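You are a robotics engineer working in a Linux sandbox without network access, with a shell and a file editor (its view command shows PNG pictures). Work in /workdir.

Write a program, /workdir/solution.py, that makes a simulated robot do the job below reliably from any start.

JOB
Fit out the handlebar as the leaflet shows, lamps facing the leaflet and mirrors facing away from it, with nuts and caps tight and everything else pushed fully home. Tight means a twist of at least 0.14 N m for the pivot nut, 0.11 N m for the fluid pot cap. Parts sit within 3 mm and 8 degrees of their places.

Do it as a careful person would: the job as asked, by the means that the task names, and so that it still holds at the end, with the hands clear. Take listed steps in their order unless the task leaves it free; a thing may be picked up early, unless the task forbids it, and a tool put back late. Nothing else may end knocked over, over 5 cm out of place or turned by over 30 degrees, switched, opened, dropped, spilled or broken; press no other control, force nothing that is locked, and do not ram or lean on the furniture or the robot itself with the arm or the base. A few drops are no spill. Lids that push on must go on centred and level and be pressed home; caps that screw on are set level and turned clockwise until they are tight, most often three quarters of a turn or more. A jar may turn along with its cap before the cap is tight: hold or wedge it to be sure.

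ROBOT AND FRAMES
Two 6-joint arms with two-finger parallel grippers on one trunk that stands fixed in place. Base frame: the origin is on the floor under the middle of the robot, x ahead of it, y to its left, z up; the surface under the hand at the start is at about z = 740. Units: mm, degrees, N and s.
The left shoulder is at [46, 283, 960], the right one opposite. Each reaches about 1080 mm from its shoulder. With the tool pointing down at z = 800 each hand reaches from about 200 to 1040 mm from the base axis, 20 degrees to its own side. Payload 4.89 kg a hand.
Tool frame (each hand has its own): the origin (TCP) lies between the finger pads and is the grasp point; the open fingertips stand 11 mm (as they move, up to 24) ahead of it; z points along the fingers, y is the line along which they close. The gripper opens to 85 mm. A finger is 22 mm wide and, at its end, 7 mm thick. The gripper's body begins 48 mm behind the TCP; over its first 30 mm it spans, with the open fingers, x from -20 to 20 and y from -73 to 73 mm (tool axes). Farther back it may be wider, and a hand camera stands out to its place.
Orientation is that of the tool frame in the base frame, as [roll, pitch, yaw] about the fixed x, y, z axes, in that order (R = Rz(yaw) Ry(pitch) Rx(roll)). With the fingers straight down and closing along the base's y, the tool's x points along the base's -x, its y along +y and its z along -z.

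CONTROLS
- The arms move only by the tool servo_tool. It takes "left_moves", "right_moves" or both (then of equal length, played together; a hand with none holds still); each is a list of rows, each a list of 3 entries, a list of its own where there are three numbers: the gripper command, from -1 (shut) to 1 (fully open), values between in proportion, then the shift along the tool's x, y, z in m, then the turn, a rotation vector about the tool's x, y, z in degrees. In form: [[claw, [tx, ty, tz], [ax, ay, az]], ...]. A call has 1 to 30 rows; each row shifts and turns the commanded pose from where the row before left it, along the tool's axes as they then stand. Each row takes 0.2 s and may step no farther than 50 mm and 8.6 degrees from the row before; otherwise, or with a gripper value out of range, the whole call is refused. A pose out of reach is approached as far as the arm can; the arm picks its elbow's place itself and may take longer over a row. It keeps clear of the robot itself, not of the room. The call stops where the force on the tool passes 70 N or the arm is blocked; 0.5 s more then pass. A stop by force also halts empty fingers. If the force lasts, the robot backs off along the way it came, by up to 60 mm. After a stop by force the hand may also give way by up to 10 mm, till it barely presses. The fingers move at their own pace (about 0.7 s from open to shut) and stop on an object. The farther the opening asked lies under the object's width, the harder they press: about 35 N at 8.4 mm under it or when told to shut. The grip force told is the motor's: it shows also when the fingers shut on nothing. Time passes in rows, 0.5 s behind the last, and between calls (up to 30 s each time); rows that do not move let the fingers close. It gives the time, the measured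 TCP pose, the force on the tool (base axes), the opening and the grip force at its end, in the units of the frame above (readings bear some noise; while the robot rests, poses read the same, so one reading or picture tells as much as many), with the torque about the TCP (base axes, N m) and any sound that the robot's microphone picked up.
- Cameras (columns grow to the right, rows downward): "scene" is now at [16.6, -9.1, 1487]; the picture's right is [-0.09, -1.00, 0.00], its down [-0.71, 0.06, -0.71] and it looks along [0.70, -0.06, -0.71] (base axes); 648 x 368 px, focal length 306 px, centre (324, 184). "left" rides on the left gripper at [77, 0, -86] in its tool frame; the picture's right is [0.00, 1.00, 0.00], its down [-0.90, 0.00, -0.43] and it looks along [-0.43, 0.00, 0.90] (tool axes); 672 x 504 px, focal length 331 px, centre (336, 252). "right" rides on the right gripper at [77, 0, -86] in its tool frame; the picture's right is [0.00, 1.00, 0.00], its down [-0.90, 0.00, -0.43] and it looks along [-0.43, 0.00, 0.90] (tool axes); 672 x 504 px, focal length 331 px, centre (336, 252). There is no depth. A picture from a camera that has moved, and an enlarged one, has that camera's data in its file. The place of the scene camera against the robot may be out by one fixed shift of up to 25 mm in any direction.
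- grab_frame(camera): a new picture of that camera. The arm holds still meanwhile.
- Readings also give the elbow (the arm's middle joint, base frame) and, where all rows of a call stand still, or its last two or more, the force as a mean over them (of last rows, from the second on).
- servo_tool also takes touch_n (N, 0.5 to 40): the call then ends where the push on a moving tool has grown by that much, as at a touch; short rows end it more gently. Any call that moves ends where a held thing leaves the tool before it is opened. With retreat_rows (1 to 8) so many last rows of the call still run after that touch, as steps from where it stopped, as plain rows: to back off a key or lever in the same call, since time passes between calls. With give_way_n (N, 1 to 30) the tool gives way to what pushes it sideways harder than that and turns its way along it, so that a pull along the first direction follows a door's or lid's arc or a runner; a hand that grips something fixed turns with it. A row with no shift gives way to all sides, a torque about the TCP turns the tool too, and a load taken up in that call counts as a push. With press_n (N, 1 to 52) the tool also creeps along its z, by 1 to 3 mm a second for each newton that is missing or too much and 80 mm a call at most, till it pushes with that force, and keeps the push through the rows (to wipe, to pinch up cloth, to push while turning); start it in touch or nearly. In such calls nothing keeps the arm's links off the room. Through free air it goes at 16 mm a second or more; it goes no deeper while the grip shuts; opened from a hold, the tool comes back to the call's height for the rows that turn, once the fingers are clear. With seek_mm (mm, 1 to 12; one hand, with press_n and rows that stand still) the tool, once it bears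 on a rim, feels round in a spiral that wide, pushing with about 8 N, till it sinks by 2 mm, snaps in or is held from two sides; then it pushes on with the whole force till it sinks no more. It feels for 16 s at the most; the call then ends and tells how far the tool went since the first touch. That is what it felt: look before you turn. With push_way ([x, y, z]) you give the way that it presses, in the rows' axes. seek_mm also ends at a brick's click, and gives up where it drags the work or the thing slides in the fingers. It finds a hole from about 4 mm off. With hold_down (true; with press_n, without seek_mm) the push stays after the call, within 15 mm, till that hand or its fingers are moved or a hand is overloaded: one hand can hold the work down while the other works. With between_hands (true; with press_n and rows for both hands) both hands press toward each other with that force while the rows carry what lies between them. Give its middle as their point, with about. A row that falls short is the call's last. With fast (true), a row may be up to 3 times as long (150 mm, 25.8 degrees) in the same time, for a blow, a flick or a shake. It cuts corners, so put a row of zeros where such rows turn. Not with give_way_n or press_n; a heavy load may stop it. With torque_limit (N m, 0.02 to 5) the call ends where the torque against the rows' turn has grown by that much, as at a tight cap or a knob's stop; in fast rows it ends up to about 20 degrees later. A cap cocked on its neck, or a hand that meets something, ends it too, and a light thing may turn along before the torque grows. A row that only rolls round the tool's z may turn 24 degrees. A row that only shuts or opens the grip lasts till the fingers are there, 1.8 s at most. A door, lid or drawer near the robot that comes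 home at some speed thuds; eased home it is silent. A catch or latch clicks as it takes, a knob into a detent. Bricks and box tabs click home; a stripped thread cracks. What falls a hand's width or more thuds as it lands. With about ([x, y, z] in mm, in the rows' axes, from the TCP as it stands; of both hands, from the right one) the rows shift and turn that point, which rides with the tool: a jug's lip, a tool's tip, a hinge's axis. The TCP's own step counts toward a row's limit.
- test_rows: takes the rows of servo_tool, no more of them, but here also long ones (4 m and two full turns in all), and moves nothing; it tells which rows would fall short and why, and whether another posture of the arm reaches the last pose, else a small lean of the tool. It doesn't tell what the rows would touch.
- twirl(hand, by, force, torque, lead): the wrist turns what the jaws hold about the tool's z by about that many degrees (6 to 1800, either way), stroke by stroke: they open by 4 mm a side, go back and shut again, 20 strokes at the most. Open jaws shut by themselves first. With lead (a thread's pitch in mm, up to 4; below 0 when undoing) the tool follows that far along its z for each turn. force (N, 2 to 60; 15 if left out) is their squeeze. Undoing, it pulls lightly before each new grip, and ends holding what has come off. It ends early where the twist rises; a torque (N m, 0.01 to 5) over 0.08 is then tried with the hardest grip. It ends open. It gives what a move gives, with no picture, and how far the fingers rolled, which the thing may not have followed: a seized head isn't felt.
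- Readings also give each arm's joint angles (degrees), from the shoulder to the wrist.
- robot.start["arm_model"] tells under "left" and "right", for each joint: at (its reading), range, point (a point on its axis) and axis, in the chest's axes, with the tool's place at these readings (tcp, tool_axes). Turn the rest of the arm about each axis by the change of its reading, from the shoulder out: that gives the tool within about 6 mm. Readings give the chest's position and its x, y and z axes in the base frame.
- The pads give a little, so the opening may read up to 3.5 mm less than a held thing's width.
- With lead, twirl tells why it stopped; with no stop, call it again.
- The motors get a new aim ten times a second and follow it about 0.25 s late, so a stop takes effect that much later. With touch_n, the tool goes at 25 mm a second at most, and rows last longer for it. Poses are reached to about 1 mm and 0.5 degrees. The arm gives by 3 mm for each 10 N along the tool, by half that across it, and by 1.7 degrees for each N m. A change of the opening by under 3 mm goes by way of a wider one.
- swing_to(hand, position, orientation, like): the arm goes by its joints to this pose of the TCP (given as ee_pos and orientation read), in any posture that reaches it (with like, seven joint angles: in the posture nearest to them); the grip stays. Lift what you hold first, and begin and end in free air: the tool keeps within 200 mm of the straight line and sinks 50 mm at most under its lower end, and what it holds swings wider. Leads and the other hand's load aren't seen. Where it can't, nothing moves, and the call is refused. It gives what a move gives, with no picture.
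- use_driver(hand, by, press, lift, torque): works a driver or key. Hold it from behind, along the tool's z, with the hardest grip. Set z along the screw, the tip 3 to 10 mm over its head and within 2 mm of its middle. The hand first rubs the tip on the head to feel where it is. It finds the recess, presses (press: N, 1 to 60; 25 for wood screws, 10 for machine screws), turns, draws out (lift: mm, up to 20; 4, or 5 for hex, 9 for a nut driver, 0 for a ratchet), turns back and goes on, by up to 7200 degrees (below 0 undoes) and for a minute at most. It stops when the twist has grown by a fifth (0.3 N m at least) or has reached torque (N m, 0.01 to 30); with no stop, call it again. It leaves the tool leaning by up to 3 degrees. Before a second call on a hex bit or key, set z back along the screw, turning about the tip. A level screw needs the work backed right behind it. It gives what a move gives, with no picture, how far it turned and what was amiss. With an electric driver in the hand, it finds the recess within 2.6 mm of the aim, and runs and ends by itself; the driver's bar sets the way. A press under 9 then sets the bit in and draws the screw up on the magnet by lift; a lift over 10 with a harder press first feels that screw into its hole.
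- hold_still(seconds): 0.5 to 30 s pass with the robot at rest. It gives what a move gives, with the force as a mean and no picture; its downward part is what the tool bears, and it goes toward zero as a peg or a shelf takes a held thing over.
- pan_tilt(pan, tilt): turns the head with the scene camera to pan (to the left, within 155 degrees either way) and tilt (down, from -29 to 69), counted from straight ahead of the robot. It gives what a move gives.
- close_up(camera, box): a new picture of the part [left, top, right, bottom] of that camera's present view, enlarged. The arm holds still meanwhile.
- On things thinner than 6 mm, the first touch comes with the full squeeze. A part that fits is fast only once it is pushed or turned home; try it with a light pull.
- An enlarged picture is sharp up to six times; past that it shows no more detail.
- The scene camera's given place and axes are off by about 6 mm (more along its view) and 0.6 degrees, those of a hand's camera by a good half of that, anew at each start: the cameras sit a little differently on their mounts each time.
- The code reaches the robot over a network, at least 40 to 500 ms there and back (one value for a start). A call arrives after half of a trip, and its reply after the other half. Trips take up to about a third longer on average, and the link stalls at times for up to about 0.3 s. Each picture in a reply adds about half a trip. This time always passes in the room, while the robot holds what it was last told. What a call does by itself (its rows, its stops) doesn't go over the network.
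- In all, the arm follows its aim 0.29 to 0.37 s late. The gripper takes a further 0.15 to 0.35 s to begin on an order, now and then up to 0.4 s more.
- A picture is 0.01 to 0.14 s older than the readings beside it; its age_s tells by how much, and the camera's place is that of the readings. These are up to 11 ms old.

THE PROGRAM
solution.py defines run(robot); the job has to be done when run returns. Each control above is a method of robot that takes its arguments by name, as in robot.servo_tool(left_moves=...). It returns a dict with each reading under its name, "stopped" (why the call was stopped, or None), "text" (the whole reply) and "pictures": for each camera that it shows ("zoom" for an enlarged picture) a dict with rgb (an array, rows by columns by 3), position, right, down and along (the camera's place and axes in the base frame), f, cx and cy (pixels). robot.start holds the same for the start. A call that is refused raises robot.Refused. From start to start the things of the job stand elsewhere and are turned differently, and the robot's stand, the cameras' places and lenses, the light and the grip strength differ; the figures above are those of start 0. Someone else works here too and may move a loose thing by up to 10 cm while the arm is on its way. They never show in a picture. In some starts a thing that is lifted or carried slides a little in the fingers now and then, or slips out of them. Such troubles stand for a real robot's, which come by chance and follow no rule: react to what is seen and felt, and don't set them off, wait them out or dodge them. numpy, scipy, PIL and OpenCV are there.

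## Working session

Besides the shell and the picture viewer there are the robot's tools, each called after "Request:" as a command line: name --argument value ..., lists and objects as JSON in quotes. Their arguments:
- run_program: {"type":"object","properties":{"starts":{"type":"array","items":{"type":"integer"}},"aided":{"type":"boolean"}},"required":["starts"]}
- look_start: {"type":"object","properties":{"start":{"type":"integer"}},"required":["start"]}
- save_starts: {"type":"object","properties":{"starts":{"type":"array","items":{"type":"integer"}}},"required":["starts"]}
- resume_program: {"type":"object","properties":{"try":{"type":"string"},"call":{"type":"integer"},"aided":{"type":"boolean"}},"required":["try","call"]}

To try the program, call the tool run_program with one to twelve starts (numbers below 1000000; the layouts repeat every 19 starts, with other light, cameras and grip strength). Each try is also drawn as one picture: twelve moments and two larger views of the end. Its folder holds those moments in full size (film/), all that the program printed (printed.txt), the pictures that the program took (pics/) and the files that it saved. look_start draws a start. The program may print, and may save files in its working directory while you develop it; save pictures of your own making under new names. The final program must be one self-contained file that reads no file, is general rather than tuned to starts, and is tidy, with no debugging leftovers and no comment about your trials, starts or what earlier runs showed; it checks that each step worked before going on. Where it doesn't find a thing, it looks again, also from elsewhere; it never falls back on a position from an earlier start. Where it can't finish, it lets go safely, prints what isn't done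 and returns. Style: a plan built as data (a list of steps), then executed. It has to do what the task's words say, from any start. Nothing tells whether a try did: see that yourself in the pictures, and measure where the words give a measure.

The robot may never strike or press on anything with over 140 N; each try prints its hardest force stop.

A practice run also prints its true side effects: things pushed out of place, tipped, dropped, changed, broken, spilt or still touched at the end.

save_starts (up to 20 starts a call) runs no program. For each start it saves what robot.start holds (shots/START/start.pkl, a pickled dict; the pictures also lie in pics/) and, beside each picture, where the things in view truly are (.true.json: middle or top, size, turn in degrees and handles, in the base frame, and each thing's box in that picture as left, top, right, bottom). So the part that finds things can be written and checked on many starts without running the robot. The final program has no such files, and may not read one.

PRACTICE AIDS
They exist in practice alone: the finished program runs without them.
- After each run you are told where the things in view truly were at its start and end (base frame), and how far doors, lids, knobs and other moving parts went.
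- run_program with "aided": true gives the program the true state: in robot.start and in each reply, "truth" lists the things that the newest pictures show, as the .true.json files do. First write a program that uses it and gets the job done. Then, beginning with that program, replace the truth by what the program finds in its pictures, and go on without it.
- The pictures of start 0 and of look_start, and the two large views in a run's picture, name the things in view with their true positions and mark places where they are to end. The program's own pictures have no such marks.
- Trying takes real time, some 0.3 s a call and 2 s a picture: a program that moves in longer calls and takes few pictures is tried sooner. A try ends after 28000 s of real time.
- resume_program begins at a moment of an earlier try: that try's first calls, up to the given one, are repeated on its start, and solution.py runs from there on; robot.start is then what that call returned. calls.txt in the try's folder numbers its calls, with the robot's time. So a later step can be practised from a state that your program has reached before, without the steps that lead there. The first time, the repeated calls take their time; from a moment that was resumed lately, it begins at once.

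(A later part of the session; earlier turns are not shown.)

```bash
cd /workdir; cat src/g_bench.py src/i_plan.py
```

```text
# ---------------------------------------------------------------- finding things

REACH = np.array([(-245, -230), (170, 540)])  # where the left hand searches; the right one's area mirrors it
TRAVEL_HEIGHT = 125  # of an empty hand
FOUND = 0.65  # the match that it takes to have found a thing
STILL_THERE = 0.35  # and to believe that it is where the hand had it


class Bench:
    """What is known about the bar and the parts, and the looking that keeps it up to date."""

    def __init__(self, robot):
        self.hands = {1: Hand(robot, "left", 1), -1: Hand(robot, "right", -1)}
        self.parts = catalogue()
        self.stands, self.places = [], []

    def things(self, but=None):
        return [(Pose(), BAR), (Pose(), LEAFLET)] + [(part.pose, part.solids) for part in self.parts.values()
                                                     if part.pose and part is not but]

    def travel(self, hand, target, part=None, hold=None):
        """Go to a pose over the top of things. A part is carried slowly and no higher than it has to be."""
        skin = gripper_skin(round(max(hand.opening, hand.gap)))
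        if hold:
            corners = way_over(hand.aim, target, self.things(but=part), np.vstack([skin, hold.place(part.skin)]), -40)
        else:
            corners = way_over(hand.aim, target, self.things(), skin, TRAVEL_HEIGHT)
        above = target + Z * min(25, corners[-1].p[2] - target.p[2])
        hand.move(corners[0], *corners, corners[-1], above, (target, 15), step=25 if hold else 45)

    def park(self, side):
        hand, rest = self.hands[side], Pose((-220, 480 * side, 260), outward(side))
        if hand.aim.apart(rest)[0] > 80:
            hand.opening = WIDE_OPEN
            self.travel(hand, rest)

    def call(self, side):
        """That side's hand, after the other one has made room for it."""
        self.park(-side)
        return self.hands[side]

    def lever_under(self, part):
        return self.parts[part.name.replace("nut", "lever")] if "nut" in part.name else None

    def look(self, hand, part=None, tool=None, zoom=False):
        """A picture of a part, taken from the given pose of the tool or from where it is."""
        if tool:
            self.travel(hand, tool)
        view = hand.look(zoom)
        view.screens = self.things(but=part) if part else []
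        return view

    def tour(self, hand, part, tools):
        """Pictures of a part, one at a time, from those of these poses that the hand can get to."""
        hand.opening = WIDE_OPEN
        for tool in tools:
            if room(gripper_at([tool], WIDE_OPEN), self.things(), 20) >= 20:
                with suppress(Trouble):
                    yield self.look(hand, part, tool)

    def find_bar(self, hand):
        poses = [Pose(R=turn(Z, heading)) for heading in range(-20, 21, 2)]
        for x, y in ((0, 0), (-90, 0), (0, 200), (0, -200), (90, 0)):
            view = self.look(hand, tool=station(np.array([x, y, 0]), 380, 70))
            guesses = [refine([view], BAR, guess, [X, Y, Z], [Z], (10, 6, 4, 3))
                       for guess in sweep(view, BAR, poses, np.array([(x - 100, y - 120), (x + 100, y + 120)]))]
            for guess in sorted(guesses, key=lambda guess: -match([view], BAR, guess))[:1]:
                if match([view], BAR, guess) > 0.45:
                    for each in self.hands.values():
                        each.rebase(guess)
                    return
        raise Trouble("the handlebar is not to be seen")

    def survey(self, side):
        """Measure the bar and the hand's camera on it, then find the parts that this hand will fit."""
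        hand = self.call(side)
        hand.jaws(WIDE_OPEN)
        if hand.frame is WORKPLACE:
            self.find_bar(hand)
        views = [self.look(hand, tool=station(np.array([10, 20 * side, -10]), 280, elevation, heading * side))
                 for elevation, heading in ((68, 0), (52, 70), (27, 0), (52, -80))]
        hand.mount, bar = calibrate(views, BAR, Pose())
        hand.rebase(bar, views)
        if match(views, BAR, Pose()) < 0.45:
            raise Trouble("the handlebar does not look as the leaflet shows it")
        views += [self.look(hand, tool=station(np.array([x, y * side, z]), 330, elevation))
                  for x, y, z, elevation in ((-140, 110, -90, 80), (-120, 360, -90, 80), (100, 380, -40, 50))]
        for part in self.parts.values():
            if part.side == side:
                part.pose = next(iter(self.sightings(part, views, part.laid_out())), None)
                part.lost = not part.pose
                if part.pose:
                    self.note_place(part)

    def note_place(self, part):
        """Where a part was laid out there is table, and maybe a stand, with its twin on the other side."""
        corners = part.pose.place(part.points)[:, :2]
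        self.places.append(corners)
        for mirror in (1, -1) if part.on_stand else ():
            xs, ys = np.transpose([corners.min(axis=0) - 10, corners.max(axis=0) + 10])
            self.stands.append((Pose(), [block(None, xs, mirror * ys, (TABLE, TABLE + 18))]))

    def sightings(self, part, views, poses, least=FOUND):
        """Where the views show a part lying in one of these ways, likeliest first. Twins go to their own side."""
        others, area = self.things(but=part), np.sort(REACH * (1, part.side), axis=0)
        for view in views:
            view.screens = others
        found = []
        for view in views:
            for pose in sweep(view, part.solids, poses, area, keep=3 + len(poses) // 30):
                pose = refine([view], part.solids, pose, [X, Y], [Z], (4, 3, 2))
                if (match([view], part.solids, pose) > least - 0.1 and room(pose.place([part.middle]), others) > 4
                        and all(max(pose.apart(other)) > 4 for _, other in found)):
                    pose = refine(views, part.solids, pose, [X, Y], [Z], (3, 2))
                    found.append((match(views, part.solids, pose), pose))
        found.sort(key=lambda each: -each[0] - 0.06 * np.tanh(part.side * each[1].p[1] / 80))
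        return [pose for score, pose in found if score > least]

    def search(self, part):
        """Look for a part where it was last, then from one place after another, and inspect whatever is like it."""
        hand, before = self.call(part.side), part.pose or Pose((-140, 110 * part.side, TABLE))
        last = np.append(before.place(part.middle)[:2], TABLE)
        spots = [np.array([x, y * part.side, TABLE]) for x in (-140, 70) for y in (-90, 130, 370)]
        spots = sorted(spots + [last], key=lambda spot: np.linalg.norm(spot - last))
        tools = [station(spot, 360, 80) for spot in spots]
        tools += [station(np.array([20, y * part.side, TABLE]), 400, 45) for y in (0, 300)]
        part.pose, seen = None, []
        for view in self.tour(hand, part, tools):
            for guess in self.sightings(part, [view], sum(part.all_fans(), []), FOUND - 0.15)[:4]:
                spot = guess.place(part.middle)
                if all(np.linalg.norm(spot - other) > 25 for other in seen):
                    seen.append(spot)
                    part.pose = self.inspect(hand, part, spot, before)
                    if part.pose:
                        part.lost = False
                        return
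        raise Trouble("it is not to be seen")

    def inspect(self, hand, part, spot, before):
        """Look at what lies at a spot from three sides. If it is the part, tell how it lies."""
        sides = [station(spot, 370, elevation, heading * part.side)
                 for elevation, heading in ((52, -70), (45, 0), (52, 70), (80, 0), (65, 40), (65, -40))]
        pairs = [(view, self.look(hand, part, zoom=True)) for view in itertools.islice(self.tour(hand, part, sides), 3)]
        return likeliest_pose(part, *zip(*pairs), spot, before) if pairs else None

    def free_place(self, part, grasp):
        """Where to lay the held part down for a better grasp: somewhere among the places of the parts."""
        places = np.vstack(self.places)
        area = np.array([places.min(axis=0), places.max(axis=0)])
        return choose_drop(part, grasp, self.things(but=part), self.stands, area)

    def sight(self, part, failed):
        """Go over a part and measure how it lies. Returns the hand and the grasp to take it with."""
        for _ in range(5):
            if part.lost:
                self.search(part)
            side, grasp = choose_grasp(part, self.things(but=part), failed)
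            hand = self.call(side)
            hand.opening = grasp.width + SPARE
            view = self.look(hand, part, part.pose @ grasp.tool @ LOOK)
            if part.started(part.pose):
                return hand, grasp
            pose = refine([view], part.solids, part.pose, [X, Y], [Z])
            part.lost = match([view], part.solids, pose) < FOUND - 0.1
            if not part.lost:
                distance, angle = pose.apart(part.pose)
                part.pose = pose
                if distance < 5 and angle < 8:
                    return hand, grasp
        raise Trouble("its place cannot be made out")


def likeliest_pose(part, views, close_ups, spot, before):
    """Try a part at a spot in all ways of lying, also on top of something low or leaning on it.

    In doubt it lies with the same side up as before.
    """
    solids, rough = part.solids, []
    for view, fan in itertools.product(views, part.all_fans()):
        for pose in sweep(view, solids, fan, spot[:2] + [[-30], [30]], keep=1):
            pose = refine([view], solids, pose, [X, Y], [Z], (4, 3, 2))
            if match([view], solids, pose) > FOUND - 0.2:
                ray = (view.camera.p - spot) / (view.camera.p - spot)[2]
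                pose = max((pose + rise * ray for rise in (0, 6, 12, 20)), key=lambda p: match(views, solids, p))
                pose = refine(views, solids, pose, np.eye(3), [Z], (5, 3, 2))
                if all(max(pose.apart(other)) > 4 for other in rough):
                    rough.append(pose)
    fine = []
    for pose in sorted(rough, key=lambda pose: -match(views, solids, pose))[:12]:
        level = refine(close_ups, solids, pose, np.eye(3), [Z], (8, 5, 3, 2))
        leaning = refine(close_ups, solids, level, np.eye(3), np.eye(3), (12, 8, 5, 3, 2), (5, 10))
        for each, doubt in ((level, 1), (leaning, 0.9)):
            same_side_up = 1.05 if each.R[2] @ before.R[2] > 0.9 else 1
            fine.append((evidence(close_ups, solids, each) * doubt * same_side_up, each))
    best = max(fine, key=lambda each: each[0])[1] if fine else None
    return best if best and match(views, solids, best) > FOUND - 0.05 else None

# ---------------------------------------------------------------- the plan

def fit(bench, name):
    Fitting(bench, name).run()


PLAN = [
    (Bench.survey, 1), (Bench.survey, -1),
    (fit, "right switch pod"), (fit, "left switch pod"),
    (fit, "left grip"), (fit, "right grip"), (fit, "right weight"), (fit, "left weight"),
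    (fit, "left lever"), (fit, "right lever"), (fit, "right nut"), (fit, "left nut"),
    (fit, "key"), (fit, "left cap"), (fit, "right cap"),
    (fit, "display"), (fit, "right indicator"), (fit, "left indicator"), (fit, "headlamp"),
    (fit, "left mirror"), (fit, "right mirror"),
]


def run(robot):
    bench = Bench(robot)
    try:
        for action, subject in PLAN:
            action(bench, subject)
    except (Trouble, robot.Refused) as trouble:
        print(f"Stopped: {trouble}")
    for side in bench.hands:
        with suppress(Trouble, robot.Refused):
            bench.park(side)
    left_over = [part.name for part in bench.parts.values() if not part.fitted]
    print("Not done: " + ", ".join(left_over) if left_over else "The handlebar is fitted out.")
```

```bash
cd /workdir; cat src/h_fitter.py; cat dev.py drops.py
```

```text
# ---------------------------------------------------------------- fitting a part

ATTEMPTS = 12
PUSH = 18
LAST_TURN = 110  # of a nut or cap, before it is tight


class Fitting:
    """The work on one part, from the table to its home."""

    def __init__(self, bench, name):
        self.bench, self.part = bench, bench.parts[name]
        self.hand = bench.hands[self.part.side]
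        self.grasp = None
        self.hold = None  # the part's pose in the tool's frame, while the hand has it
        self.looks = None  # from the hold to the pose in which the model best covers the held part in a picture
        self.misses = 0  # with this hold
        self.source = None  # where the part was taken from
        self.failed = []  # poses of the tool in which the fingers did not get it

    def run(self):
        part = self.part
        for _ in range(ATTEMPTS):
            try:
                if not self.hold:
                    self.pick_up()
                if self.misses >= 2:
                    self.set_down(self.source)
                elif self.hand.side != part.side:
                    self.hand_over()
                elif not can_fit(part, self.grasp, self.bench.things(but=part)):
                    self.set_down()
                else:
                    self.put_on()
                    part.pose, part.fitted = part.home, True
                    return
            except Trouble as trouble:
                print(f"{part.name}: {trouble}")
                self.recover()
        if self.hold:
            self.set_down(self.source)
        raise Trouble(f"the {part.name} would not go on")

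    @property
    def held(self):
        return self.hand.pose @ self.hold

    def check_grip(self):
        if not self.hand.holds(self.grasp):
            raise Trouble("it is not between the fingers")

    def recover(self):
        """After a trouble, go on holding the part if it is still there; else open and back off."""
        hand, part = self.hand, self.part
        if self.hold and hand.holds(self.grasp):
            self.misses += 1
            return
        if self.hold:
            part.pose, self.hold = self.held, None
            part.lost = not part.started(part.pose)
        elif hand.opening == 0:
            part.lost = True
        if hand.opening == 0:
            hand.jaws(self.grasp.width + SPARE)
        if room(gripper_at([hand.aim], hand.opening), self.bench.things(), 15) < 15 or hand.aim.p[2] < TABLE + 50:
            hand.feel(hand.aim @ BACK, touch=20)

    def pick_up(self):
        part = self.part
        self.hand, self.grasp = hand, grasp = self.bench.sight(part, self.failed)
        self.failed.append(part.pose @ grasp.tool)
        self.hold = self.close_on(hand, grasp)
        if self.note_looks() < STILL_THERE and not part.started(part.pose):
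            self.hold = None
            raise Trouble("it does not sit in the fingers as it should")
        if not part.started(part.pose):
            self.source = part.pose
            hand.move((hand.aim + LIFT * Z, 5), (hand.aim @ BACK + LIFT * Z, 25))
            self.check_grip()
        self.failed.pop()

    def close_on(self, hand, grasp):
        """Reach for the part and shut the fingers, which centre it. Returns the hold."""
        tool = self.part.pose @ grasp.tool
        for target in (tool @ BACK, tool):
            hand.feel(target)
            if hand.pose.apart(target)[0] > 4:
                raise Trouble("the hand met something on the way to it")
        hand.jaws(0)
        if not hand.holds(grasp):
            raise Trouble("it is not between the fingers")
        self.misses = 0
        return Pose((hand.pose.inverse() @ tool).p * (1, 0, 1)) @ grasp.tool.inverse()

    def note_looks(self):
        """See how the part looks in a new hold, and tell how well that matches."""
        view, solids = self.bench.look(self.hand, self.part), self.part.solids
        seen = refine([view], solids, self.held, np.eye(3), np.eye(3), (4, 3, 2), (2, 2))
        self.looks = self.held.inverse() @ seen
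        return match([view], solids, seen)

    def hand_over(self):
        """Pass the part to its own hand, in the air."""
        bench, part, giver, taker = self.bench, self.part, self.hand, self.bench.hands[self.part.side]
        _, pose, grasp = choose_meeting(part, self.grasp, bench.things(but=part))
        part.pose = None
        self.bring(pose)
        taker.opening = grasp.width + SPARE
        try:
            view = bench.look(taker, part, self.held @ grasp.tool @ LOOK)
            view.screens.append((giver.pose, gripper_solids(giver.gap)))
            part.pose = refine([view], part.solids, self.held, np.eye(3), np.eye(3), trust=(1, 2))
            hold = self.close_on(taker, grasp)
        except Trouble:
            taker.let_go(grasp.width + SPARE)
            bench.park(taker.side)
            raise
        self.hand, self.grasp, self.hold, self.source = taker, grasp, hold, None
        giver.let_go(SPARE)
        self.note_looks()
        bench.park(giver.side)

    def bring(self, pose):
        """Carry the part to a pose, and allow for any slide in the fingers."""
        hand, part = self.hand, self.part
        self.check_grip()
        if not (part.started(self.held) and part.started(pose)):
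            self.bench.travel(hand, pose @ self.hold.inverse(), part, self.hold)
            self.check_grip()
        self.measure_hold()
        tool = pose @ self.hold.inverse()
        if max(hand.pose.apart(tool)) > 2:
            hand.move(tool, step=10)

    def measure_hold(self):
        """A part slides between the pads, and mostly downward."""
        hand, part = self.hand, self.part
        view, (across, closing, _) = self.bench.look(hand, part), hand.pose.R.T
        down = unit(closing * closing[2] - Z)
        poses = [refine([view], part.solids, self.held @ self.looks + slide * down, [4 * down, across], [closing],
                        (4, 3, 2, 2), (0.5, 1)) for slide in range(0, 17, 4)]
        scores = [match([view], part.solids, pose) - 0.02 * n for n, pose in enumerate(poses)]
        if max(scores) > max(STILL_THERE, match([view], part.solids, self.held @ self.looks) + 0.15):
            self.hold = hand.pose.inverse() @ poses[np.argmax(scores)] @ self.looks.inverse()

    def draw_off(self):
        """Take a part that has started on its way back out, unless it is fast. Tells whether it is free."""
        hand, part = self.hand, self.part
        if part.started(self.held):
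            hand.feel(hand.aim + part.way * (part.short(self.held) - part.run - HOVER), touch=12)
        return not part.started(self.held) or part.short(self.held) > part.run

    def set_down(self, pose=None):
        """Lay the part down in this pose, or else at a free place and so that it is easier to take."""
        hand, part = self.hand, self.part
        if self.draw_off():
            part.pose = self.held
            pose = pose or self.bench.free_place(part, self.grasp)
            self.bring(pose + LIFT * Z)
            hand.feel(pose @ self.hold.inverse() - 1.5 * Z, touch=4, step=3)
            if self.held.p[2] > pose.p[2] + 4:
                hand.press(8, -Z, seek_mm=4)
            hand.unload(-Z)
        part.pose, self.hold = self.held, None
        part.lost = not part.started(part.pose)
        hand.let_go(LET_GO)

    def put_on(self):
        hand, part = self.hand, self.part
        fast = not self.draw_off()
        if not fast:
            self.bring(part.home - part.way * (part.run + HOVER))
        hand.sounds = "snap" if fast and part.short(self.held) < 3 else ""
        self.seat()
        if part.thread:
            self.screw_on()
        else:
            self.push_home()
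        part.pose, self.hold = part.home, None
        hand.let_go(LET_GO)
        self.check_home(fast)

    def seat(self):
        """Push the part on; wherever it bears too early, feel round for the way in."""
        hand, part = self.hand, self.part
        slack = part.thread.lift + 1.5 if part.thread else 3
        for spiral in (4, 4, 7):
            hand.feel(hand.aim + part.way * (part.short(self.held) + 3))
            self.check_grip()
            if not part.thread and (part.short(self.held) < slack or "snap" in hand.sounds):
                return
            hand.press(8 if part.thread else 15, part.way, seek_mm=spiral)
            self.check_grip()
            if part.short(self.held) < slack or "snap" in hand.sounds:
                return
        raise Trouble(f"it stops {part.short(self.held):.0f} mm short of its home")

    def push_home(self):
        hand, part = self.hand, self.part
        for force in (PUSH, 2 * PUSH):
            hand.press(force, part.way)
            hand.unload(part.way)
            self.check_grip()
            if not part.snaps or "snap" in hand.sounds.split("pop")[-1]:
                return
        raise Trouble("it has not snapped in")

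    def screw_on(self):
        hand, part, thread = self.hand, self.part, self.part.thread
        lever = self.bench.lever_under(part)
        part.pose, self.hold = self.held, None
        square = Pose(part.pose.p) @ self.grasp.tool
        if max(hand.pose.apart(square)) > 2.5:
            hand.jaws(self.grasp.width + SPARE)
            hand.feel(square)
        if hand.twirl(thread.angle - LAST_TURN, thread):
            jammed = part.short(hand.pose @ self.grasp.tool.inverse()) > 2.5
            hand.twirl(-thread.angle if jammed else -LAST_TURN, thread)
            if jammed:
                raise Trouble("it has jammed on its thread")
        if lever:
            self.straighten(lever)
        if not hand.twirl(900, thread):
            raise Trouble("it does not come tight")

    def straighten(self, lever):
        """A turning nut drags its lever round, so set the lever's end right before the nut bites."""
        hand = self.hand
        nut = Pose(hand.pose.p, outward(hand.side))
        end = lever.solids[1].points.mean(axis=0)
        tool = lever.home @ Pose(R=turn(Z, 0.7)) @ Pose(end + Z * (finger_reach(14) - 12), outward(hand.side))
        hand.jaws(self.grasp.width + SPARE)
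        hand.move((hand.aim + 60 * Z, 15), tool + 70 * Z)
        hand.jaws(45)
        hand.move(tool, step=15)
        for opening in (25, 14, 45):
            hand.jaws(opening)
        hand.move((tool + 70 * Z, 25), nut + 60 * Z)
        hand.jaws(self.grasp.width + SPARE)
        hand.move(nut + 20 * Z, step=20)
        hand.feel(nut)

    def check_home(self, felt_fast):
        """See that the part has stayed where the hand left it, and that a nut has its lever in line."""
        bench, hand, part = self.bench, self.hand, self.part
        view = bench.look(hand, part)
        seen = part.seen_near(view, part.home)
        if match([view], part.solids, seen) < STILL_THERE:
            if not felt_fast:
                raise Trouble("it is not to be seen at its home")
        elif part.short(seen) > 2:
            part.pose = seen
            raise Trouble("it is not fully home")
        lever = bench.lever_under(part)
        if lever and abs(self.out_of_line(lever)) > 99:
            raise Trouble("its lever is out of line")

    def out_of_line(self, lever):
        """How far a fitted lever's middle has swung from its place."""
        tool = lever.home @ Pose((0, 40 * lever.side, 110), outward(lever.side))
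        pose = refine([self.bench.look(self.hand, lever, tool)], lever.solids, lever.home, [X / 4, Y / 4], [Z],
                      (10, 6, 4, 3, 2))
        return pose.place(lever.middle)[0] - lever.home.place(lever.middle)[0]


# ================================================================ development hooks
import pickle, sys, time
DEV = dict(n=0, t=0, part=None, fit=None, t0=time.time())
TRUE = {'pod': 'switch pod', 'grip': 'ribbed grip', 'weight': 'weight', 'lever': 'lever', 'nut': 'nut', 'cap': 'cap', 'key': 'key',
        'display': 'display', 'indicator': 'indicator', 'headlamp': 'headl', 'mirror': 'mirror'}
def _f(P): return '%s %s' % (P.p.round(1).tolist(), np.degrees(Rotation.from_matrix(P.R).as_rotvec()).round(1).tolist()) if P else None
def say(*a): print('%4d' % DEV['t'], *a)
_read = Hand.read
def read(self, reply):
    DEV['t'] = reply['time']; _read(self, reply)
    if reply.get('heard'): say('   heard', reply['heard'])
    if 'fingers rolled' in reply: say('      rolled', reply['fingers rolled'])
    if self.stopped and 'changed by as much' not in self.stopped and 'sank and bears' not in self.stopped: say('   STOP', self.stopped, _f(self.pose), self.gap)
Hand.read = read
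def look(self, zoom=False):
    g = self.robot.close_up(camera=self.name, box=ZOOM_BOX) if zoom else self.robot.grab_frame(camera=self.name); pic = g['pictures']['zoom' if zoom else self.name]
    fr = sys._getframe(1); fr = fr.f_back if fr.f_code.co_name == 'look' else fr
    tag = 'zoom' if zoom else fr.f_code.co_name; F = DEV['fit']; DEV['n'] += 1
    pp = lambda P: (P.p, P.R) if P else None
    truth = []
    if F:
        est = F.held if F.hold else F.part.pose
        mid = self.frame.place(est.place((F.part.points.max(0) + F.part.points.min(0)) / 2)) if est else np.zeros(3)
        truth = [t for t in g.get('truth', []) if TRUE[F.part.name.split()[-1]] in t['name']]
        for t in sorted(truth, key=lambda t: np.linalg.norm(t['centre'] - mid))[:1 if est and tag not in ('check_home', 'out_of_line') else 0]:
            say('   #%d %s true' % (DEV['n'], tag), t['centre'], t['yaw'], t['tilt'], 'minus est', (t['centre'] - mid).round(1).tolist() if est else '')
    pickle.dump(dict(hand=self.name, tag=tag, part=F.part.name if F else None, t=DEV['t'], tool=pp(self.pose), mount=pp(self.mount), frame=pp(self.frame), gap=self.gap,
                     hold=pp(F.hold) if F else None, spot=DEV.get('spot'), before=DEV.get('before'), truth=g.get('truth'), poses={n: pp(p.pose) for n, p in DEV['bench'].parts.items()},
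                     jpg=cv2.imencode('.jpg', pic['rgb'][:, :, ::-1], [cv2.IMWRITE_JPEG_QUALITY, 97, cv2.IMWRITE_JPEG_SAMPLING_FACTOR, cv2.IMWRITE_JPEG_SAMPLING_FACTOR_444])[1],
                     pic={k: pic[k] for k in ('f', 'cx', 'cy')}), open('log_%03d.pkl' % DEV['n'], 'wb'))
    return View(pic, self.pose, self.mount, self.gap)
Hand.look = look
def wrap(cls, name, before=None, after=None):
    f = getattr(cls, name)
    def g(*a, **k):
        if before: before(*a, **k)
        r = f(*a, **k)
        if after: after(r, *a, **k)
        return r
    setattr(cls, name, g)
def _state(tag):
    def f(r, h, *a, **k):
        F = DEV['fit']
        if F and F.hold and F.part.home.apart(h.pose @ F.hold)[0] < F.part.run + 15:
            say('  ', tag if 'seek_mm' not in k else 'seek', ((h.pose @ F.hold).p - F.part.home.p).round(1).tolist(), 'F', h.force.round().astype(int).tolist(), 'gap', h.gap, 'S' if h.stopped else '')
    return f
wrap(Hand, 'feel', after=_state('feel')); wrap(Hand, 'press', after=_state('press'))
wrap(Hand, 'unload', after=_state('unload'))
wrap(Hand, 'twirl', after=lambda r, h, *a: say('   twirl', a[0], r, _f(h.pose), h.gap))
wrap(Hand, 'move', before=lambda h, *a, **k: DEV.update(goal=(a[-1][0] if isinstance(a[-1], tuple) else a[-1])),
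     after=lambda r, h, *a, **k: h.pose.apart(DEV['goal'])[0] > 3 and say('   missed by', (h.pose.p - DEV['goal'].p).round(1).tolist(), h.force.round().tolist()))
wrap(Fitting, 'measure_hold', before=lambda F: DEV.update(h0=F.hold), after=lambda r, F: F.hold is not DEV['h0'] and say('   SLID', _f(F.hold @ DEV['h0'].inverse())))
_seen_near = Part.seen_near
def seen_near(self, view, pose):
    r = _seen_near(self, view, pose); say('   home? match %.2f short %.1f' % (match([view], self.solids, r), self.short(r))); return r
Part.seen_near = seen_near
wrap(Bench, '__init__', after=lambda r, b, *a: DEV.update(bench=b))
wrap(Bench, 'survey', after=lambda r, b, s: say('survey', _f(b.hands[s].frame), 'mount', _f(HAND_CAMERA.inverse() @ b.hands[s].mount), 'lost', [p.name for p in b.parts.values() if p.lost], 'real %d' % (time.time() - DEV['t0'])))
wrap(Bench, 'search', before=lambda b, p: say('   SEARCH', p.name))
wrap(Bench, 'inspect', before=lambda b, h, p, s, bf: DEV.update(spot=s, before=(bf.p, bf.R), c0=time.process_time()),
     after=lambda r, b, h, p, s, bf: say('   inspected #%d' % DEV['n'], s.round().tolist(), '->', _f(r), 'down', (-r.R[2]).round(2).tolist() if r else '', 'cpu %d' % (time.process_time() - DEV['c0'])))
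wrap(Bench, 'sight', after=lambda r, b, p, *a: say('   sighted', r[0].name, _f(p.pose), 'grasp cost', r[1].cost, 'tilt %d twist %d' % (tilt((p.pose @ r[1].tool).R), twist((p.pose @ r[1].tool).R))))
wrap(Fitting, 'hand_over', before=lambda F: say('   HAND OVER'), after=lambda r, F: say('   handed, gap', F.hand.gap))
wrap(Fitting, 'note_looks', after=lambda r, F: say('   looks %.2f' % r, _f(F.looks)))
wrap(Fitting, 'run', before=lambda F: (DEV.update(fit=F), say(F.part.name.upper(), 'real %d' % (time.time() - DEV['t0']))))
wrap(Fitting, 'set_down', before=lambda F, p=None: say('   SET DOWN', _f(p)), after=lambda r, F, p=None: say('   laid', _f(F.part.pose), 'down', (-F.part.pose.R[2]).round(2).tolist()))
wrap(Fitting, 'pick_up', after=lambda r, F: say('   picked gap', F.hand.gap))
wrap(Fitting, 'out_of_line', after=lambda r, F, l: say('   lever out of line by %.1f' % r))

# ---- practice: let go of parts during the carry, so that the recovery can be tried
import random
def short_screw(self):
    self.part.pose, self.hold = self.held, None
    self.hand.twirl(200, self.part.thread)
Fitting.screw_on = short_screw
Fitting.out_of_line = lambda s, l: 0
_check_home = Fitting.check_home
Fitting.check_home = lambda F, fast: None if F.part.thread else _check_home(F, fast)
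_travel = Bench.travel
def travel(self, hand, target, part=None, hold=None):
    if hold and part.name in DEV['drop']:
        DEV['drop'].remove(part.name)
        move = hand.move
        def dropping(*legs, step=45):
            rows, aim = [], hand.aim
            for leg in legs:
                t, length = leg if isinstance(leg, tuple) else (leg, step)
                rows += hand.rows(aim, t, length); aim = t
            k = RNG.randrange(0, len(rows) - 1); rows = rows[:k + 3]
            for r in rows[k:]: r[0] = min(1.0, 2 * (hand.gap + 12) / 85 - 1)
            hand.servo(rows + [rows[-1][:1] + [[0, 0, 0], [0, 0, 0]]]); hand.aim = hand.pose
            say('   DROPPED at', (hand.pose @ hold).p.round().tolist()); hand.gap = 0
            raise Trouble('dropped')
        hand.move = dropping
        try: return _travel(self, hand, target, part, hold)
        finally: del hand.move
    return _travel(self, hand, target, part, hold)
Bench.travel = travel
def run(robot):
    global RNG
    RNG = random.Random(str(robot.start['left_ee_pos']) + str(robot.start['left_force']))
    names = [s for _, s in PLAN[2:]]
    DEV['drop'] = RNG.sample(names, N_DROPS) if not globals().get('DROP') else list(DROP); print('DROPS', DEV['drop'])
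    bench = Bench(robot); out = []
    for action, subject in PLAN:
        dropped = subject in DEV['drop']
        try: action(bench, subject); out += [f'{subject} ok'] * dropped
        except (Trouble, robot.Refused) as t:
            print('FAILED', subject, t); out.append(str(subject) + ' FAILED')
    for side in bench.hands:
        with suppress(Trouble): bench.park(side)
    print('\n' * 3 + ' ' * 2500); print(out)
N_DROPS = 6
```

```bash
cd /workdir; cat lib.py show.sh mkresume.py kin.py ed.py; cat t_grasp.py
```

```text
import glob,pickle
exec(''.join(open(f).read() for f in sorted(glob.glob('/workdir/src/*.py'))))
def loadlog(d): return [pickle.load(open(f,'rb')) for f in sorted(glob.glob(d+'/log_*.pkl'))]
def gam(im,g): return (255*(im/255.)**g).astype(np.uint8)
def tile(ims,out,cols):
    h=max(i.shape[0] for i in ims);w=max(i.shape[1] for i in ims)
    ims=[cv2.copyMakeBorder(i,0,h-i.shape[0]+2,0,w-i.shape[1]+2,0) for i in ims]
    while len(ims)%cols: ims.append(ims[0]*0)
    cv2.imwrite(out,np.vstack([np.hstack(ims[i:i+cols]) for i in range(0,len(ims),cols)]))
def mkview(e,mount,frame=Pose()):
    v=View(e['pic'],frame.inverse()@Pose(e['p'],e['R']),mount,e.get('gap',85));v.rgb=e['pic']['rgb'];return v
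def overlay(v,solids,pose,size=330,label='',g=0.7,pad=10):
    o=v.outline(solids,pose,spacing=2.5);uv=v.project(o.points)
    if len(uv)==0: return np.zeros((size,size,3),np.uint8)
    c=(uv.max(0)+uv.min(0))/2;h=(uv.max(0)-uv.min(0)).max()/2+pad;s=size/2/h
    M=np.array([[s,0,size/2-.5-s*(c[0]-.5)],[0,s,size/2-.5-s*(c[1]-.5)]])
    im=cv2.warpAffine(gam(v.rgb[:,:,::-1],g),M,(size,size),flags=cv2.INTER_CUBIC)
    for q in uv[::max(1,int(1.6/s))]:
        q=(q-c)*s+size/2;x,y=int(q[0]),int(q[1])
        if 0<=x<size and 0<=y<size: im[y:y+1+(size>400),x:x+1+(size>400)]=(0,255,0)
    cv2.putText(im,label,(3,12),0,.42,(255,0,255));return im
def fmt(P): return '%s %s'%(P.p.round(1).tolist(),np.degrees(Rotation.from_matrix(P.R).as_rotvec()).round(1).tolist())
def tune(fn,par,obs,reaches=(6,4,3,2,2),free=None,prior=3.0,verbose=True):
    """obs: list of (view,pose). fn(**par)->solids. returns tuned par"""
    par=dict(par);keys=list(free or par);x0=np.array([par[k] for k in keys],float)
    for reach in reaches:
        S=fn(**par);SS=[fn(**{**par,k:par[k]+0.2}) for k in keys];J=[];r=[];w=[]
        for v,P in obs:
            o=v.outline(S,P)
            if len(o.points)==0: continue
            off,cl=v.edges(o,reach*max(1,v.f/600));uv=v.project(o.points);sc=v.f/np.linalg.norm(P.p-v.camera.p)
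            sup=lambda s:(v.project(P.place(s.points))@o.normals.T).max(0)
            H=np.array([sup(s) for s in S]);col=np.array([list(COLOURS).index(s.colour) if s.colour else -1 for s in S])
            own=np.argmin(abs(H-(uv*o.normals).sum(1))+1e3*(col[:,None]!=o.colours),0);i=np.arange(len(own))
            Jv=[]
            for S2 in SS:
                H2=np.array([H[j] if s.points.shape==S[j].points.shape and np.allclose(s.points,S[j].points) else sup(s) for j,s in enumerate(S2)])
                Jv.append((H2-H)[own,i]/0.2)
            k=max(1,v.f/600);J.append(np.array(Jv).T/k);r.append(off/k);w.append(cl)
        J=np.vstack(J);r=np.concatenate(r);w=np.concatenate(w);x=np.array([par[k] for k in keys],float);d=np.zeros(len(keys))
        for s in (1,.5,.25,.25):
            W=w/(1+((r-J@d)/(s*reach))**2);A=J.T*W@J+np.eye(len(keys))/prior**2*3
            d=np.linalg.solve(A,J.T@(W*r)-(x-x0)/prior**2*3)
        for k,v_ in zip(keys,x+d): par[k]=float(v_)
    if verbose: print({k:round(par[k],1) for k in keys},'med',np.median(abs(r[w>.5])).round(2),'weak',[k for k,s in zip(keys,np.sqrt(np.diag(np.linalg.inv(A)))) if s>0.4])
    return par
def loadrun(d):
    out=[]
    for f in sorted(glob.glob(d+'/log_*.pkl')):
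        e=pickle.load(open(f,'rb'));e['n']=int(f[-7:-4])
        for k in ('tool','mount','frame','hold'): e[k]=Pose(*e[k]) if e[k] else None
        e['poses']={n:Pose(*p) if p else None for n,p in e['poses'].items()};out.append(e)
    return out
CAT=catalogue()
def rgb_of(e): return cv2.imdecode(e['jpg'],1)[:,:,::-1].copy()
def view_of(e,screens=True):
    rgb=rgb_of(e);v=View({**e['pic'],'rgb':rgb},e['tool'],e['mount'],e['gap']);v.rgb=rgb
    if screens: v.screens=[(Pose(),BAR)]+[(p,CAT[n].solids) for n,p in e['poses'].items() if p and n!=e['part']]
    return v
#!/bin/bash
# show.sh run 'PART NAME' [max lines]
awk -v p="$2" '$0 ~ "^ *[0-9]+ [A-Z ]+ real [0-9]+$" {on = index($0, " " p " real") > 0} on' runs/$1/printed.txt | grep -v "missed by\|^ *$" | cut -c1-${4:-150} | head -${3:-40}
"""usage: mkresume.py rundir 'part name' [last part] -> ex.py ; prints the call to resume at"""
from lib import *
import sys,re
d,name=sys.argv[1:3];last=sys.argv[3] if len(sys.argv)>3 else None
L=loadrun(d);first=[e for e in L if e['part']][0];i=[k for k,e in enumerate(L) if e['part']==name][0]
pp=lambda P:(P.p.round(3).tolist(),P.R.round(6).tolist()) if P else None
hands={}
for h in ('left','right'):
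    e=[e for e in L if e['hand']==h and e['n']<=max(L[i]['n'],15)][-1];hands[h]=(pp(e['frame']),pp(e['mount']))
t=[int(l.split()[0]) for l in open(d+'/printed.txt') if re.match(r' *\d+ '+name.upper()+' real',l)][0]
calls=[(int(l.split()[0]),float(l.split()[1]),l.split()[3]) for l in open(d+'/calls.txt') if l[0].isdigit()]
c=[c for c in calls if c[1]<t+1][-1];print('resume at',c)
open('ex.py','w').write(f'''
def restore(robot):
    b=Bench(robot);mk=lambda p:Pose(p[0],Rotation.from_matrix(p[1]).as_matrix()) if p else None
    for h in b.hands.values():
        h.frame,h.mount=map(mk,{hands!r}[h.name]);h.read(robot.start);h.aim=h.pose;h.opening=h.gap
    for n,p in { {n:pp(p) for n,p in first['poses'].items()} !r}.items():
        b.parts[n].pose=mk(p)
        if p: b.note_place(b.parts[n])
    for n,p in { {n:pp(p) for n,p in L[i]['poses'].items()} !r}.items():
        q=b.parts[n];q.pose=mk(p);q.lost=not p;q.fitted=bool(p) and q.pose.apart(q.home)[0]<.1
    return b
def run(robot):
    b=restore(robot);names=[s for _,s in PLAN]
    for action,subject in PLAN[names.index({name!r}):names.index({last!r})+1 if {last!r} else None]: action(b,subject)
''')
import numpy as np, pickle
from scipy.spatial.transform import Rotation as Rot
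from scipy.optimize import least_squares
S=pickle.load(open('/workdir/shots/0/start.pkl','rb'))
J=[0,1,3,4,5,6]
def fk(hand,q,allp=False):
    m=S['arm_model'][hand]
    R=np.eye(3);t=np.zeros(3);pts=[]
    for j,a in zip(J,q):
        p=np.array(m['point'][j]);ax=np.array(m['axis'][j]);ax=ax/np.linalg.norm(ax)
        pts.append(R@p+t+[0,0,960])
        Rj=Rot.from_rotvec(ax*np.radians(a-m['at'][j])).as_matrix()
        t=t+R@(p-Rj@p);R=R@Rj
    P=R@np.array(m['tcp'])+t+[0,0,960]
    RR=R@np.array(m['tool_axes']).T
    return (P,RR,pts) if allp else (P,RR)
def ik(hand,p,R,q0=None):
    m=S['arm_model'][hand]
    if q0 is None: q0=[0,25,75,95,90,0]
    def f(q):
        P,RR=fk(hand,q)
        return np.r_[P-p,200*Rot.from_matrix(RR@R.T).as_rotvec()]
    r=least_squares(f,q0)
    return r.x,np.linalg.norm(r.fun)
if __name__=='__main__':
    print(fk('right',[20.6, 37.2, 71.7, 116.9, 93.2, 20.5]))
    D=np.diag([-1.,1,-1])
    for p in ([790,-40,900],[830,-40,900],[830,-40,1050],[830,40,900],[830,-150,1000],[846,-420,1000],[830,100,1000],[790,-40,1150]):
        print(p,*[np.round(x,1) for x in ik('right',np.array(p),D)],*[np.round(x,1) for x in ik('left',np.array(p),D)])
def edit(path, pairs):
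    s=open(path).read()
    for p in pairs:
        if len(p)==2:
            assert s.count(p[0])==1,(path,p[0],s.count(p[0])); s=s.replace(p[0],p[1])
        else:
            i=s.index(p[0]); j=s.index(p[1],i) if p[1] else len(s); s=s[:i]+p[2]+s[j:]
    open(path,'w').write(s)
from lib import *
import time,json,glob,sys
def truth_parts(st):
    parts=catalogue();T=[]
    for f in glob.glob(f'shots/{st}/pics/*.true.json'):
        for t in json.load(open(f))['things']:
            if not any(t['name']==u['name'] and t['centre']==u['centre'] for u in T): T.append(t)
    B=np.array([740,-40,840.])
    fixed={'key':(580,-40),'display':(658,-378),'headlamp':(658,298),'left indicator':(658,388),'right indicator':(658,-468),'left mirror':(844.6,340),'right mirror':(844.6,-420),
      'left grip':(579,258),'right grip':(579,-338),'left weight':(580,370.5),'right weight':(580,-450.6),'left lever':(656,76),'right lever':(651.7,-155.5)}
    for n,(x,y) in fixed.items(): parts[n].pose=Pose(np.array([x,y,740+parts[n].height])-B)
    for key,nm in (('nut','pivot nut'),('cap','fluid pot cap')):
        c=sorted([t['centre'] for t in T if t['name']==nm],key=lambda c:c[1])
        for w,cc in zip(('right','left'),c): parts[f'{w} {key}'].pose=Pose(np.array([cc[0],cc[1],740])-B)
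    for w,nm,off in (('left','yellow-button switch pod',180),('right','red-button switch pod',0)):
        for t in T:
            if t['name']==nm: parts[w+' switch pod'].pose=Pose(np.array([t['centre'][0]+2,t['centre'][1],762])-B,turn(Z,t['yaw']+off))
    return parts
ORDER=['right switch pod','left switch pod','left grip','right grip','right weight','left weight','left lever','right lever','right nut','left nut','key','left cap','right cap','display','right indicator','left indicator','headlamp','left mirror','right mirror']
if __name__=='__main__':
  for st in map(int,sys.argv[1:]):
    parts=truth_parts(st);print('start',st)
    for n in ORDER:
        p=parts[n]
        if p.pose is None: print(n,'unknown');continue
        th=[(Pose(),BAR)]+[(q.pose,q.solids) for q in parts.values() if q is not p and q.pose is not None]
        t=time.time();_,g=choose_grasp(p,th,[]);tool=p.pose@g.tool
        g0=min(p.grasps,key=lambda g:g.cost);t0=p.home@g0.tool
        r=room(gripper_at(approach(tool),g.width+SPARE),th,15)
        if st==0 or g.cost>0 or r<6 or abs(twist(tool.R)-90*p.side)>35 and 'mirror' not in n:
            print('%-17s cost %3.0f tilt %2.0f twist %4.0f room %.1f fit %s home room %.1f own %.1f rests %d  %.1fs'%(n,g.cost,tilt(tool.R),twist(tool.R),r,can_fit(p,g,th),room(gripper_at(approach(t0),g0.width+LET_GO),th,15),room(gripper_at(approach(t0),g0.width+LET_GO),[(p.home,p.solids)],15),len(p.rests),time.time()-t))
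        p.pose=p.home
```

```bash
cd /workdir; ./show.sh 024_start10 'RIGHT LEVER' 30 170; echo; ./show.sh 024_start25 'LEFT LEVER' 30 170; echo;  ./show.sh 024_start25 'RIGHT LEVER' 30 170; ls runs/024_start10 | head; ls runs/024_start10 | wc -l
```

```text
 515 RIGHT LEVER real 1022
 515    SEARCH right lever
 583    inspected #80 [-109.0, -189.0, -92.0] -> [-102.8, -124.5, -90.1] [3.8, -89.9, -4.2] down [-1.0, -0.09, -0.0] cpu 13
right lever: the arm fell short of its aim
right lever: the arm fell short of its aim
right lever: the arm fell short of its aim
right lever: the arm fell short of its aim
right lever: the arm fell short of its aim
right lever: the arm fell short of its aim
right lever: the arm fell short of its aim
right lever: the arm fell short of its aim
right lever: the arm fell short of its aim
right lever: the arm fell short of its aim
right lever: the arm fell short of its aim
right lever: the arm fell short of its aim
FAILED right lever the right lever would not go on

1112 LEFT LEVER real 1646
1116    #167 sight true [660.0, 148.0, 755.0] 90.0 180 minus est [-0.4, 0.6, -0.1]
1116    sighted left [-83.5, 115.2, -91.0] [0.0, 0.0, -0.4] grasp cost 0.0 tilt 0 twist 90
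1124    #168 note_looks true [661.0, 148.0, 755.0] 91.0 180 minus est [-0.0, 0.7, 0.6]
1124    looks 0.68 [0.2, -0.5, -0.4] [-1.7, -0.7, -0.4]
1127    STOP stopped in row 9 (left hand): the held thing left the tool; the commanded pose is now the measured one [-83.3, 114.9, 7.0] [127.4, 126.3, -0.4] 0.1
left lever: stopped in row 9 (left hand): the held thing left the tool; the commanded pose is now the measured one
1131    SEARCH left lever
1164    inspected #175 [-80.0, 172.0, -85.0] -> [-81.7, 107.7, -91.4] [0.4, 10.8, 1.5] down [0.19, -0.01, -0.98] cpu 15
left lever: the fingers cannot get at it
left lever: the fingers cannot get at it
left lever: the fingers cannot get at it
left lever: the fingers cannot get at it
left lever: the fingers cannot get at it
left lever: the fingers cannot get at it
left lever: the fingers cannot get at it
left lever: the fingers cannot get at it
left lever: the fingers cannot get at it
left lever: the fingers cannot get at it
left lever: the fingers cannot get at it
FAILED left lever the left lever would not go on

1164 RIGHT LEVER real 1847
1206    #176 sight true [655.0, -228.0, 755.0] -91.0 0 minus est [3.7, -0.1, -0.2]
1206    SEARCH right lever
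1244    inspected #183 [-85.0, -179.0, -85.0] -> [-89.1, -114.8, -91.0] [-0.5, 13.3, -0.3] down [0.23, 0.01, -0.97] cpu 16
right lever: the fingers cannot get at it
right lever: the fingers cannot get at it
right lever: the fingers cannot get at it
right lever: the fingers cannot get at it
right lever: the fingers cannot get at it
right lever: the fingers cannot get at it
right lever: the fingers cannot get at it
right lever: the fingers cannot get at it
right lever: the fingers cannot get at it
right lever: the fingers cannot get at it
right lever: the fingers cannot get at it
right lever: the fingers cannot get at it
FAILED right lever the right lever would not go on
calls.txt
film
film.png
log_001.pkl
log_002.pkl
log_003.pkl
log_004.pkl
log_005.pkl
log_006.pkl
log_007.pkl
228
```

```bash
cd /workdir; for d in runs/024_*; do echo $d; tail -1 $d/printed.txt | cut -c1-400; grep -c . $d/printed.txt; grep "^[a-z].*: " $d/printed.txt | sort | uniq -c | grep -v dropped | cut -c1-110; done
```

```text
runs/024_start10
['left switch pod FAILED', 'left lever FAILED', 'right lever FAILED', 'key FAILED', 'left cap ok', 'right cap ok', 'left indicator FAILED']
388
      1 key: stopped in row 8 (left hand): the held thing left the tool; the commanded pose is now the measure
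      8 key: the arm fell short of its aim
      1 left indicator: it is not between the fingers
     10 left indicator: the fingers cannot get at it
     11 left lever: the fingers cannot get at it
     11 left switch pod: the fingers cannot get at it
      1 right cap: the hand met something on the way to it
     12 right lever: the arm fell short of its aim
runs/024_start22
['right weight FAILED', 'left weight FAILED', 'left lever FAILED', 'right nut FAILED', 'right cap ok', 'left mirror FAILED']
457
      1 left lever: it is not between the fingers
     10 left lever: the fingers cannot get at it
     11 left mirror: it is not to be seen
      9 left weight: it does not sit in the fingers as it should
      1 left weight: it is not to be seen
      1 left weight: its place cannot be made out
     11 right nut: the fingers cannot get at it
     11 right weight: it is not to be seen
runs/024_start23
['left grip ok', 'left weight FAILED', 'left lever FAILED', 'right lever FAILED', 'key ok', 'headlamp ok', 'left mirror FAILED']
487
      2 left grip: it is not between the fingers
      2 left grip: the hand met something on the way to it
     11 left lever: the fingers cannot get at it
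      1 left lever: the hand met something on the way to it
     11 left mirror: it is not to be seen
      1 left weight: it is not between the fingers
     10 left weight: it is not to be seen
      1 right cap: the hand met something on the way to it
     11 right lever: the fingers cannot get at it
runs/024_start25
['right switch pod ok', 'left switch pod FAILED', 'right grip FAILED', 'right weight FAILED', 'left lever FAILED', 'right lever FAILED', 'key FAILED', 'left cap ok']
451
      7 key: the arm fell short of its aim
      1 left cap: the hand met something on the way to it
      1 left lever: stopped in row 9 (left hand): the held thing left the tool; the commanded pose is now the 
     11 left lever: the fingers cannot get at it
     10 left switch pod: the arm fell short of its aim
     11 right grip: the fingers cannot get at it
     12 right lever: the fingers cannot get at it
      1 right switch pod: it stops 26 mm short of its home
      1 right switch pod: it stops 27 mm short of its home
      1 right weight: it is not between the fingers
     10 right weight: it is not to be seen
runs/024_start26
['right switch pod FAILED', 'right lever FAILED', 'key FAILED', 'display FAILED', 'left indicator ok', 'right mirror FAILED']
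347
     11 display: the fingers cannot get at it
      2 key: it is not to be seen
      9 key: the fingers cannot get at it
      1 left indicator: it is not between the fingers
     11 right lever: the fingers cannot get at it
     11 right mirror: it is not to be seen
     11 right switch pod: the fingers cannot get at it
runs/024_start28
['left grip FAILED', 'right grip FAILED', 'left weight ok', 'right nut ok', 'right cap FAILED', 'headlamp FAILED']
391
      8 headlamp: the arm fell short of its aim
      1 left grip: it is not to be seen
     10 left grip: the fingers cannot get at it
      1 right cap: it is not to be seen
     10 right cap: the fingers cannot get at it
     11 right grip: the fingers cannot get at it
      1 right indicator: the hand met something on the way to it
```

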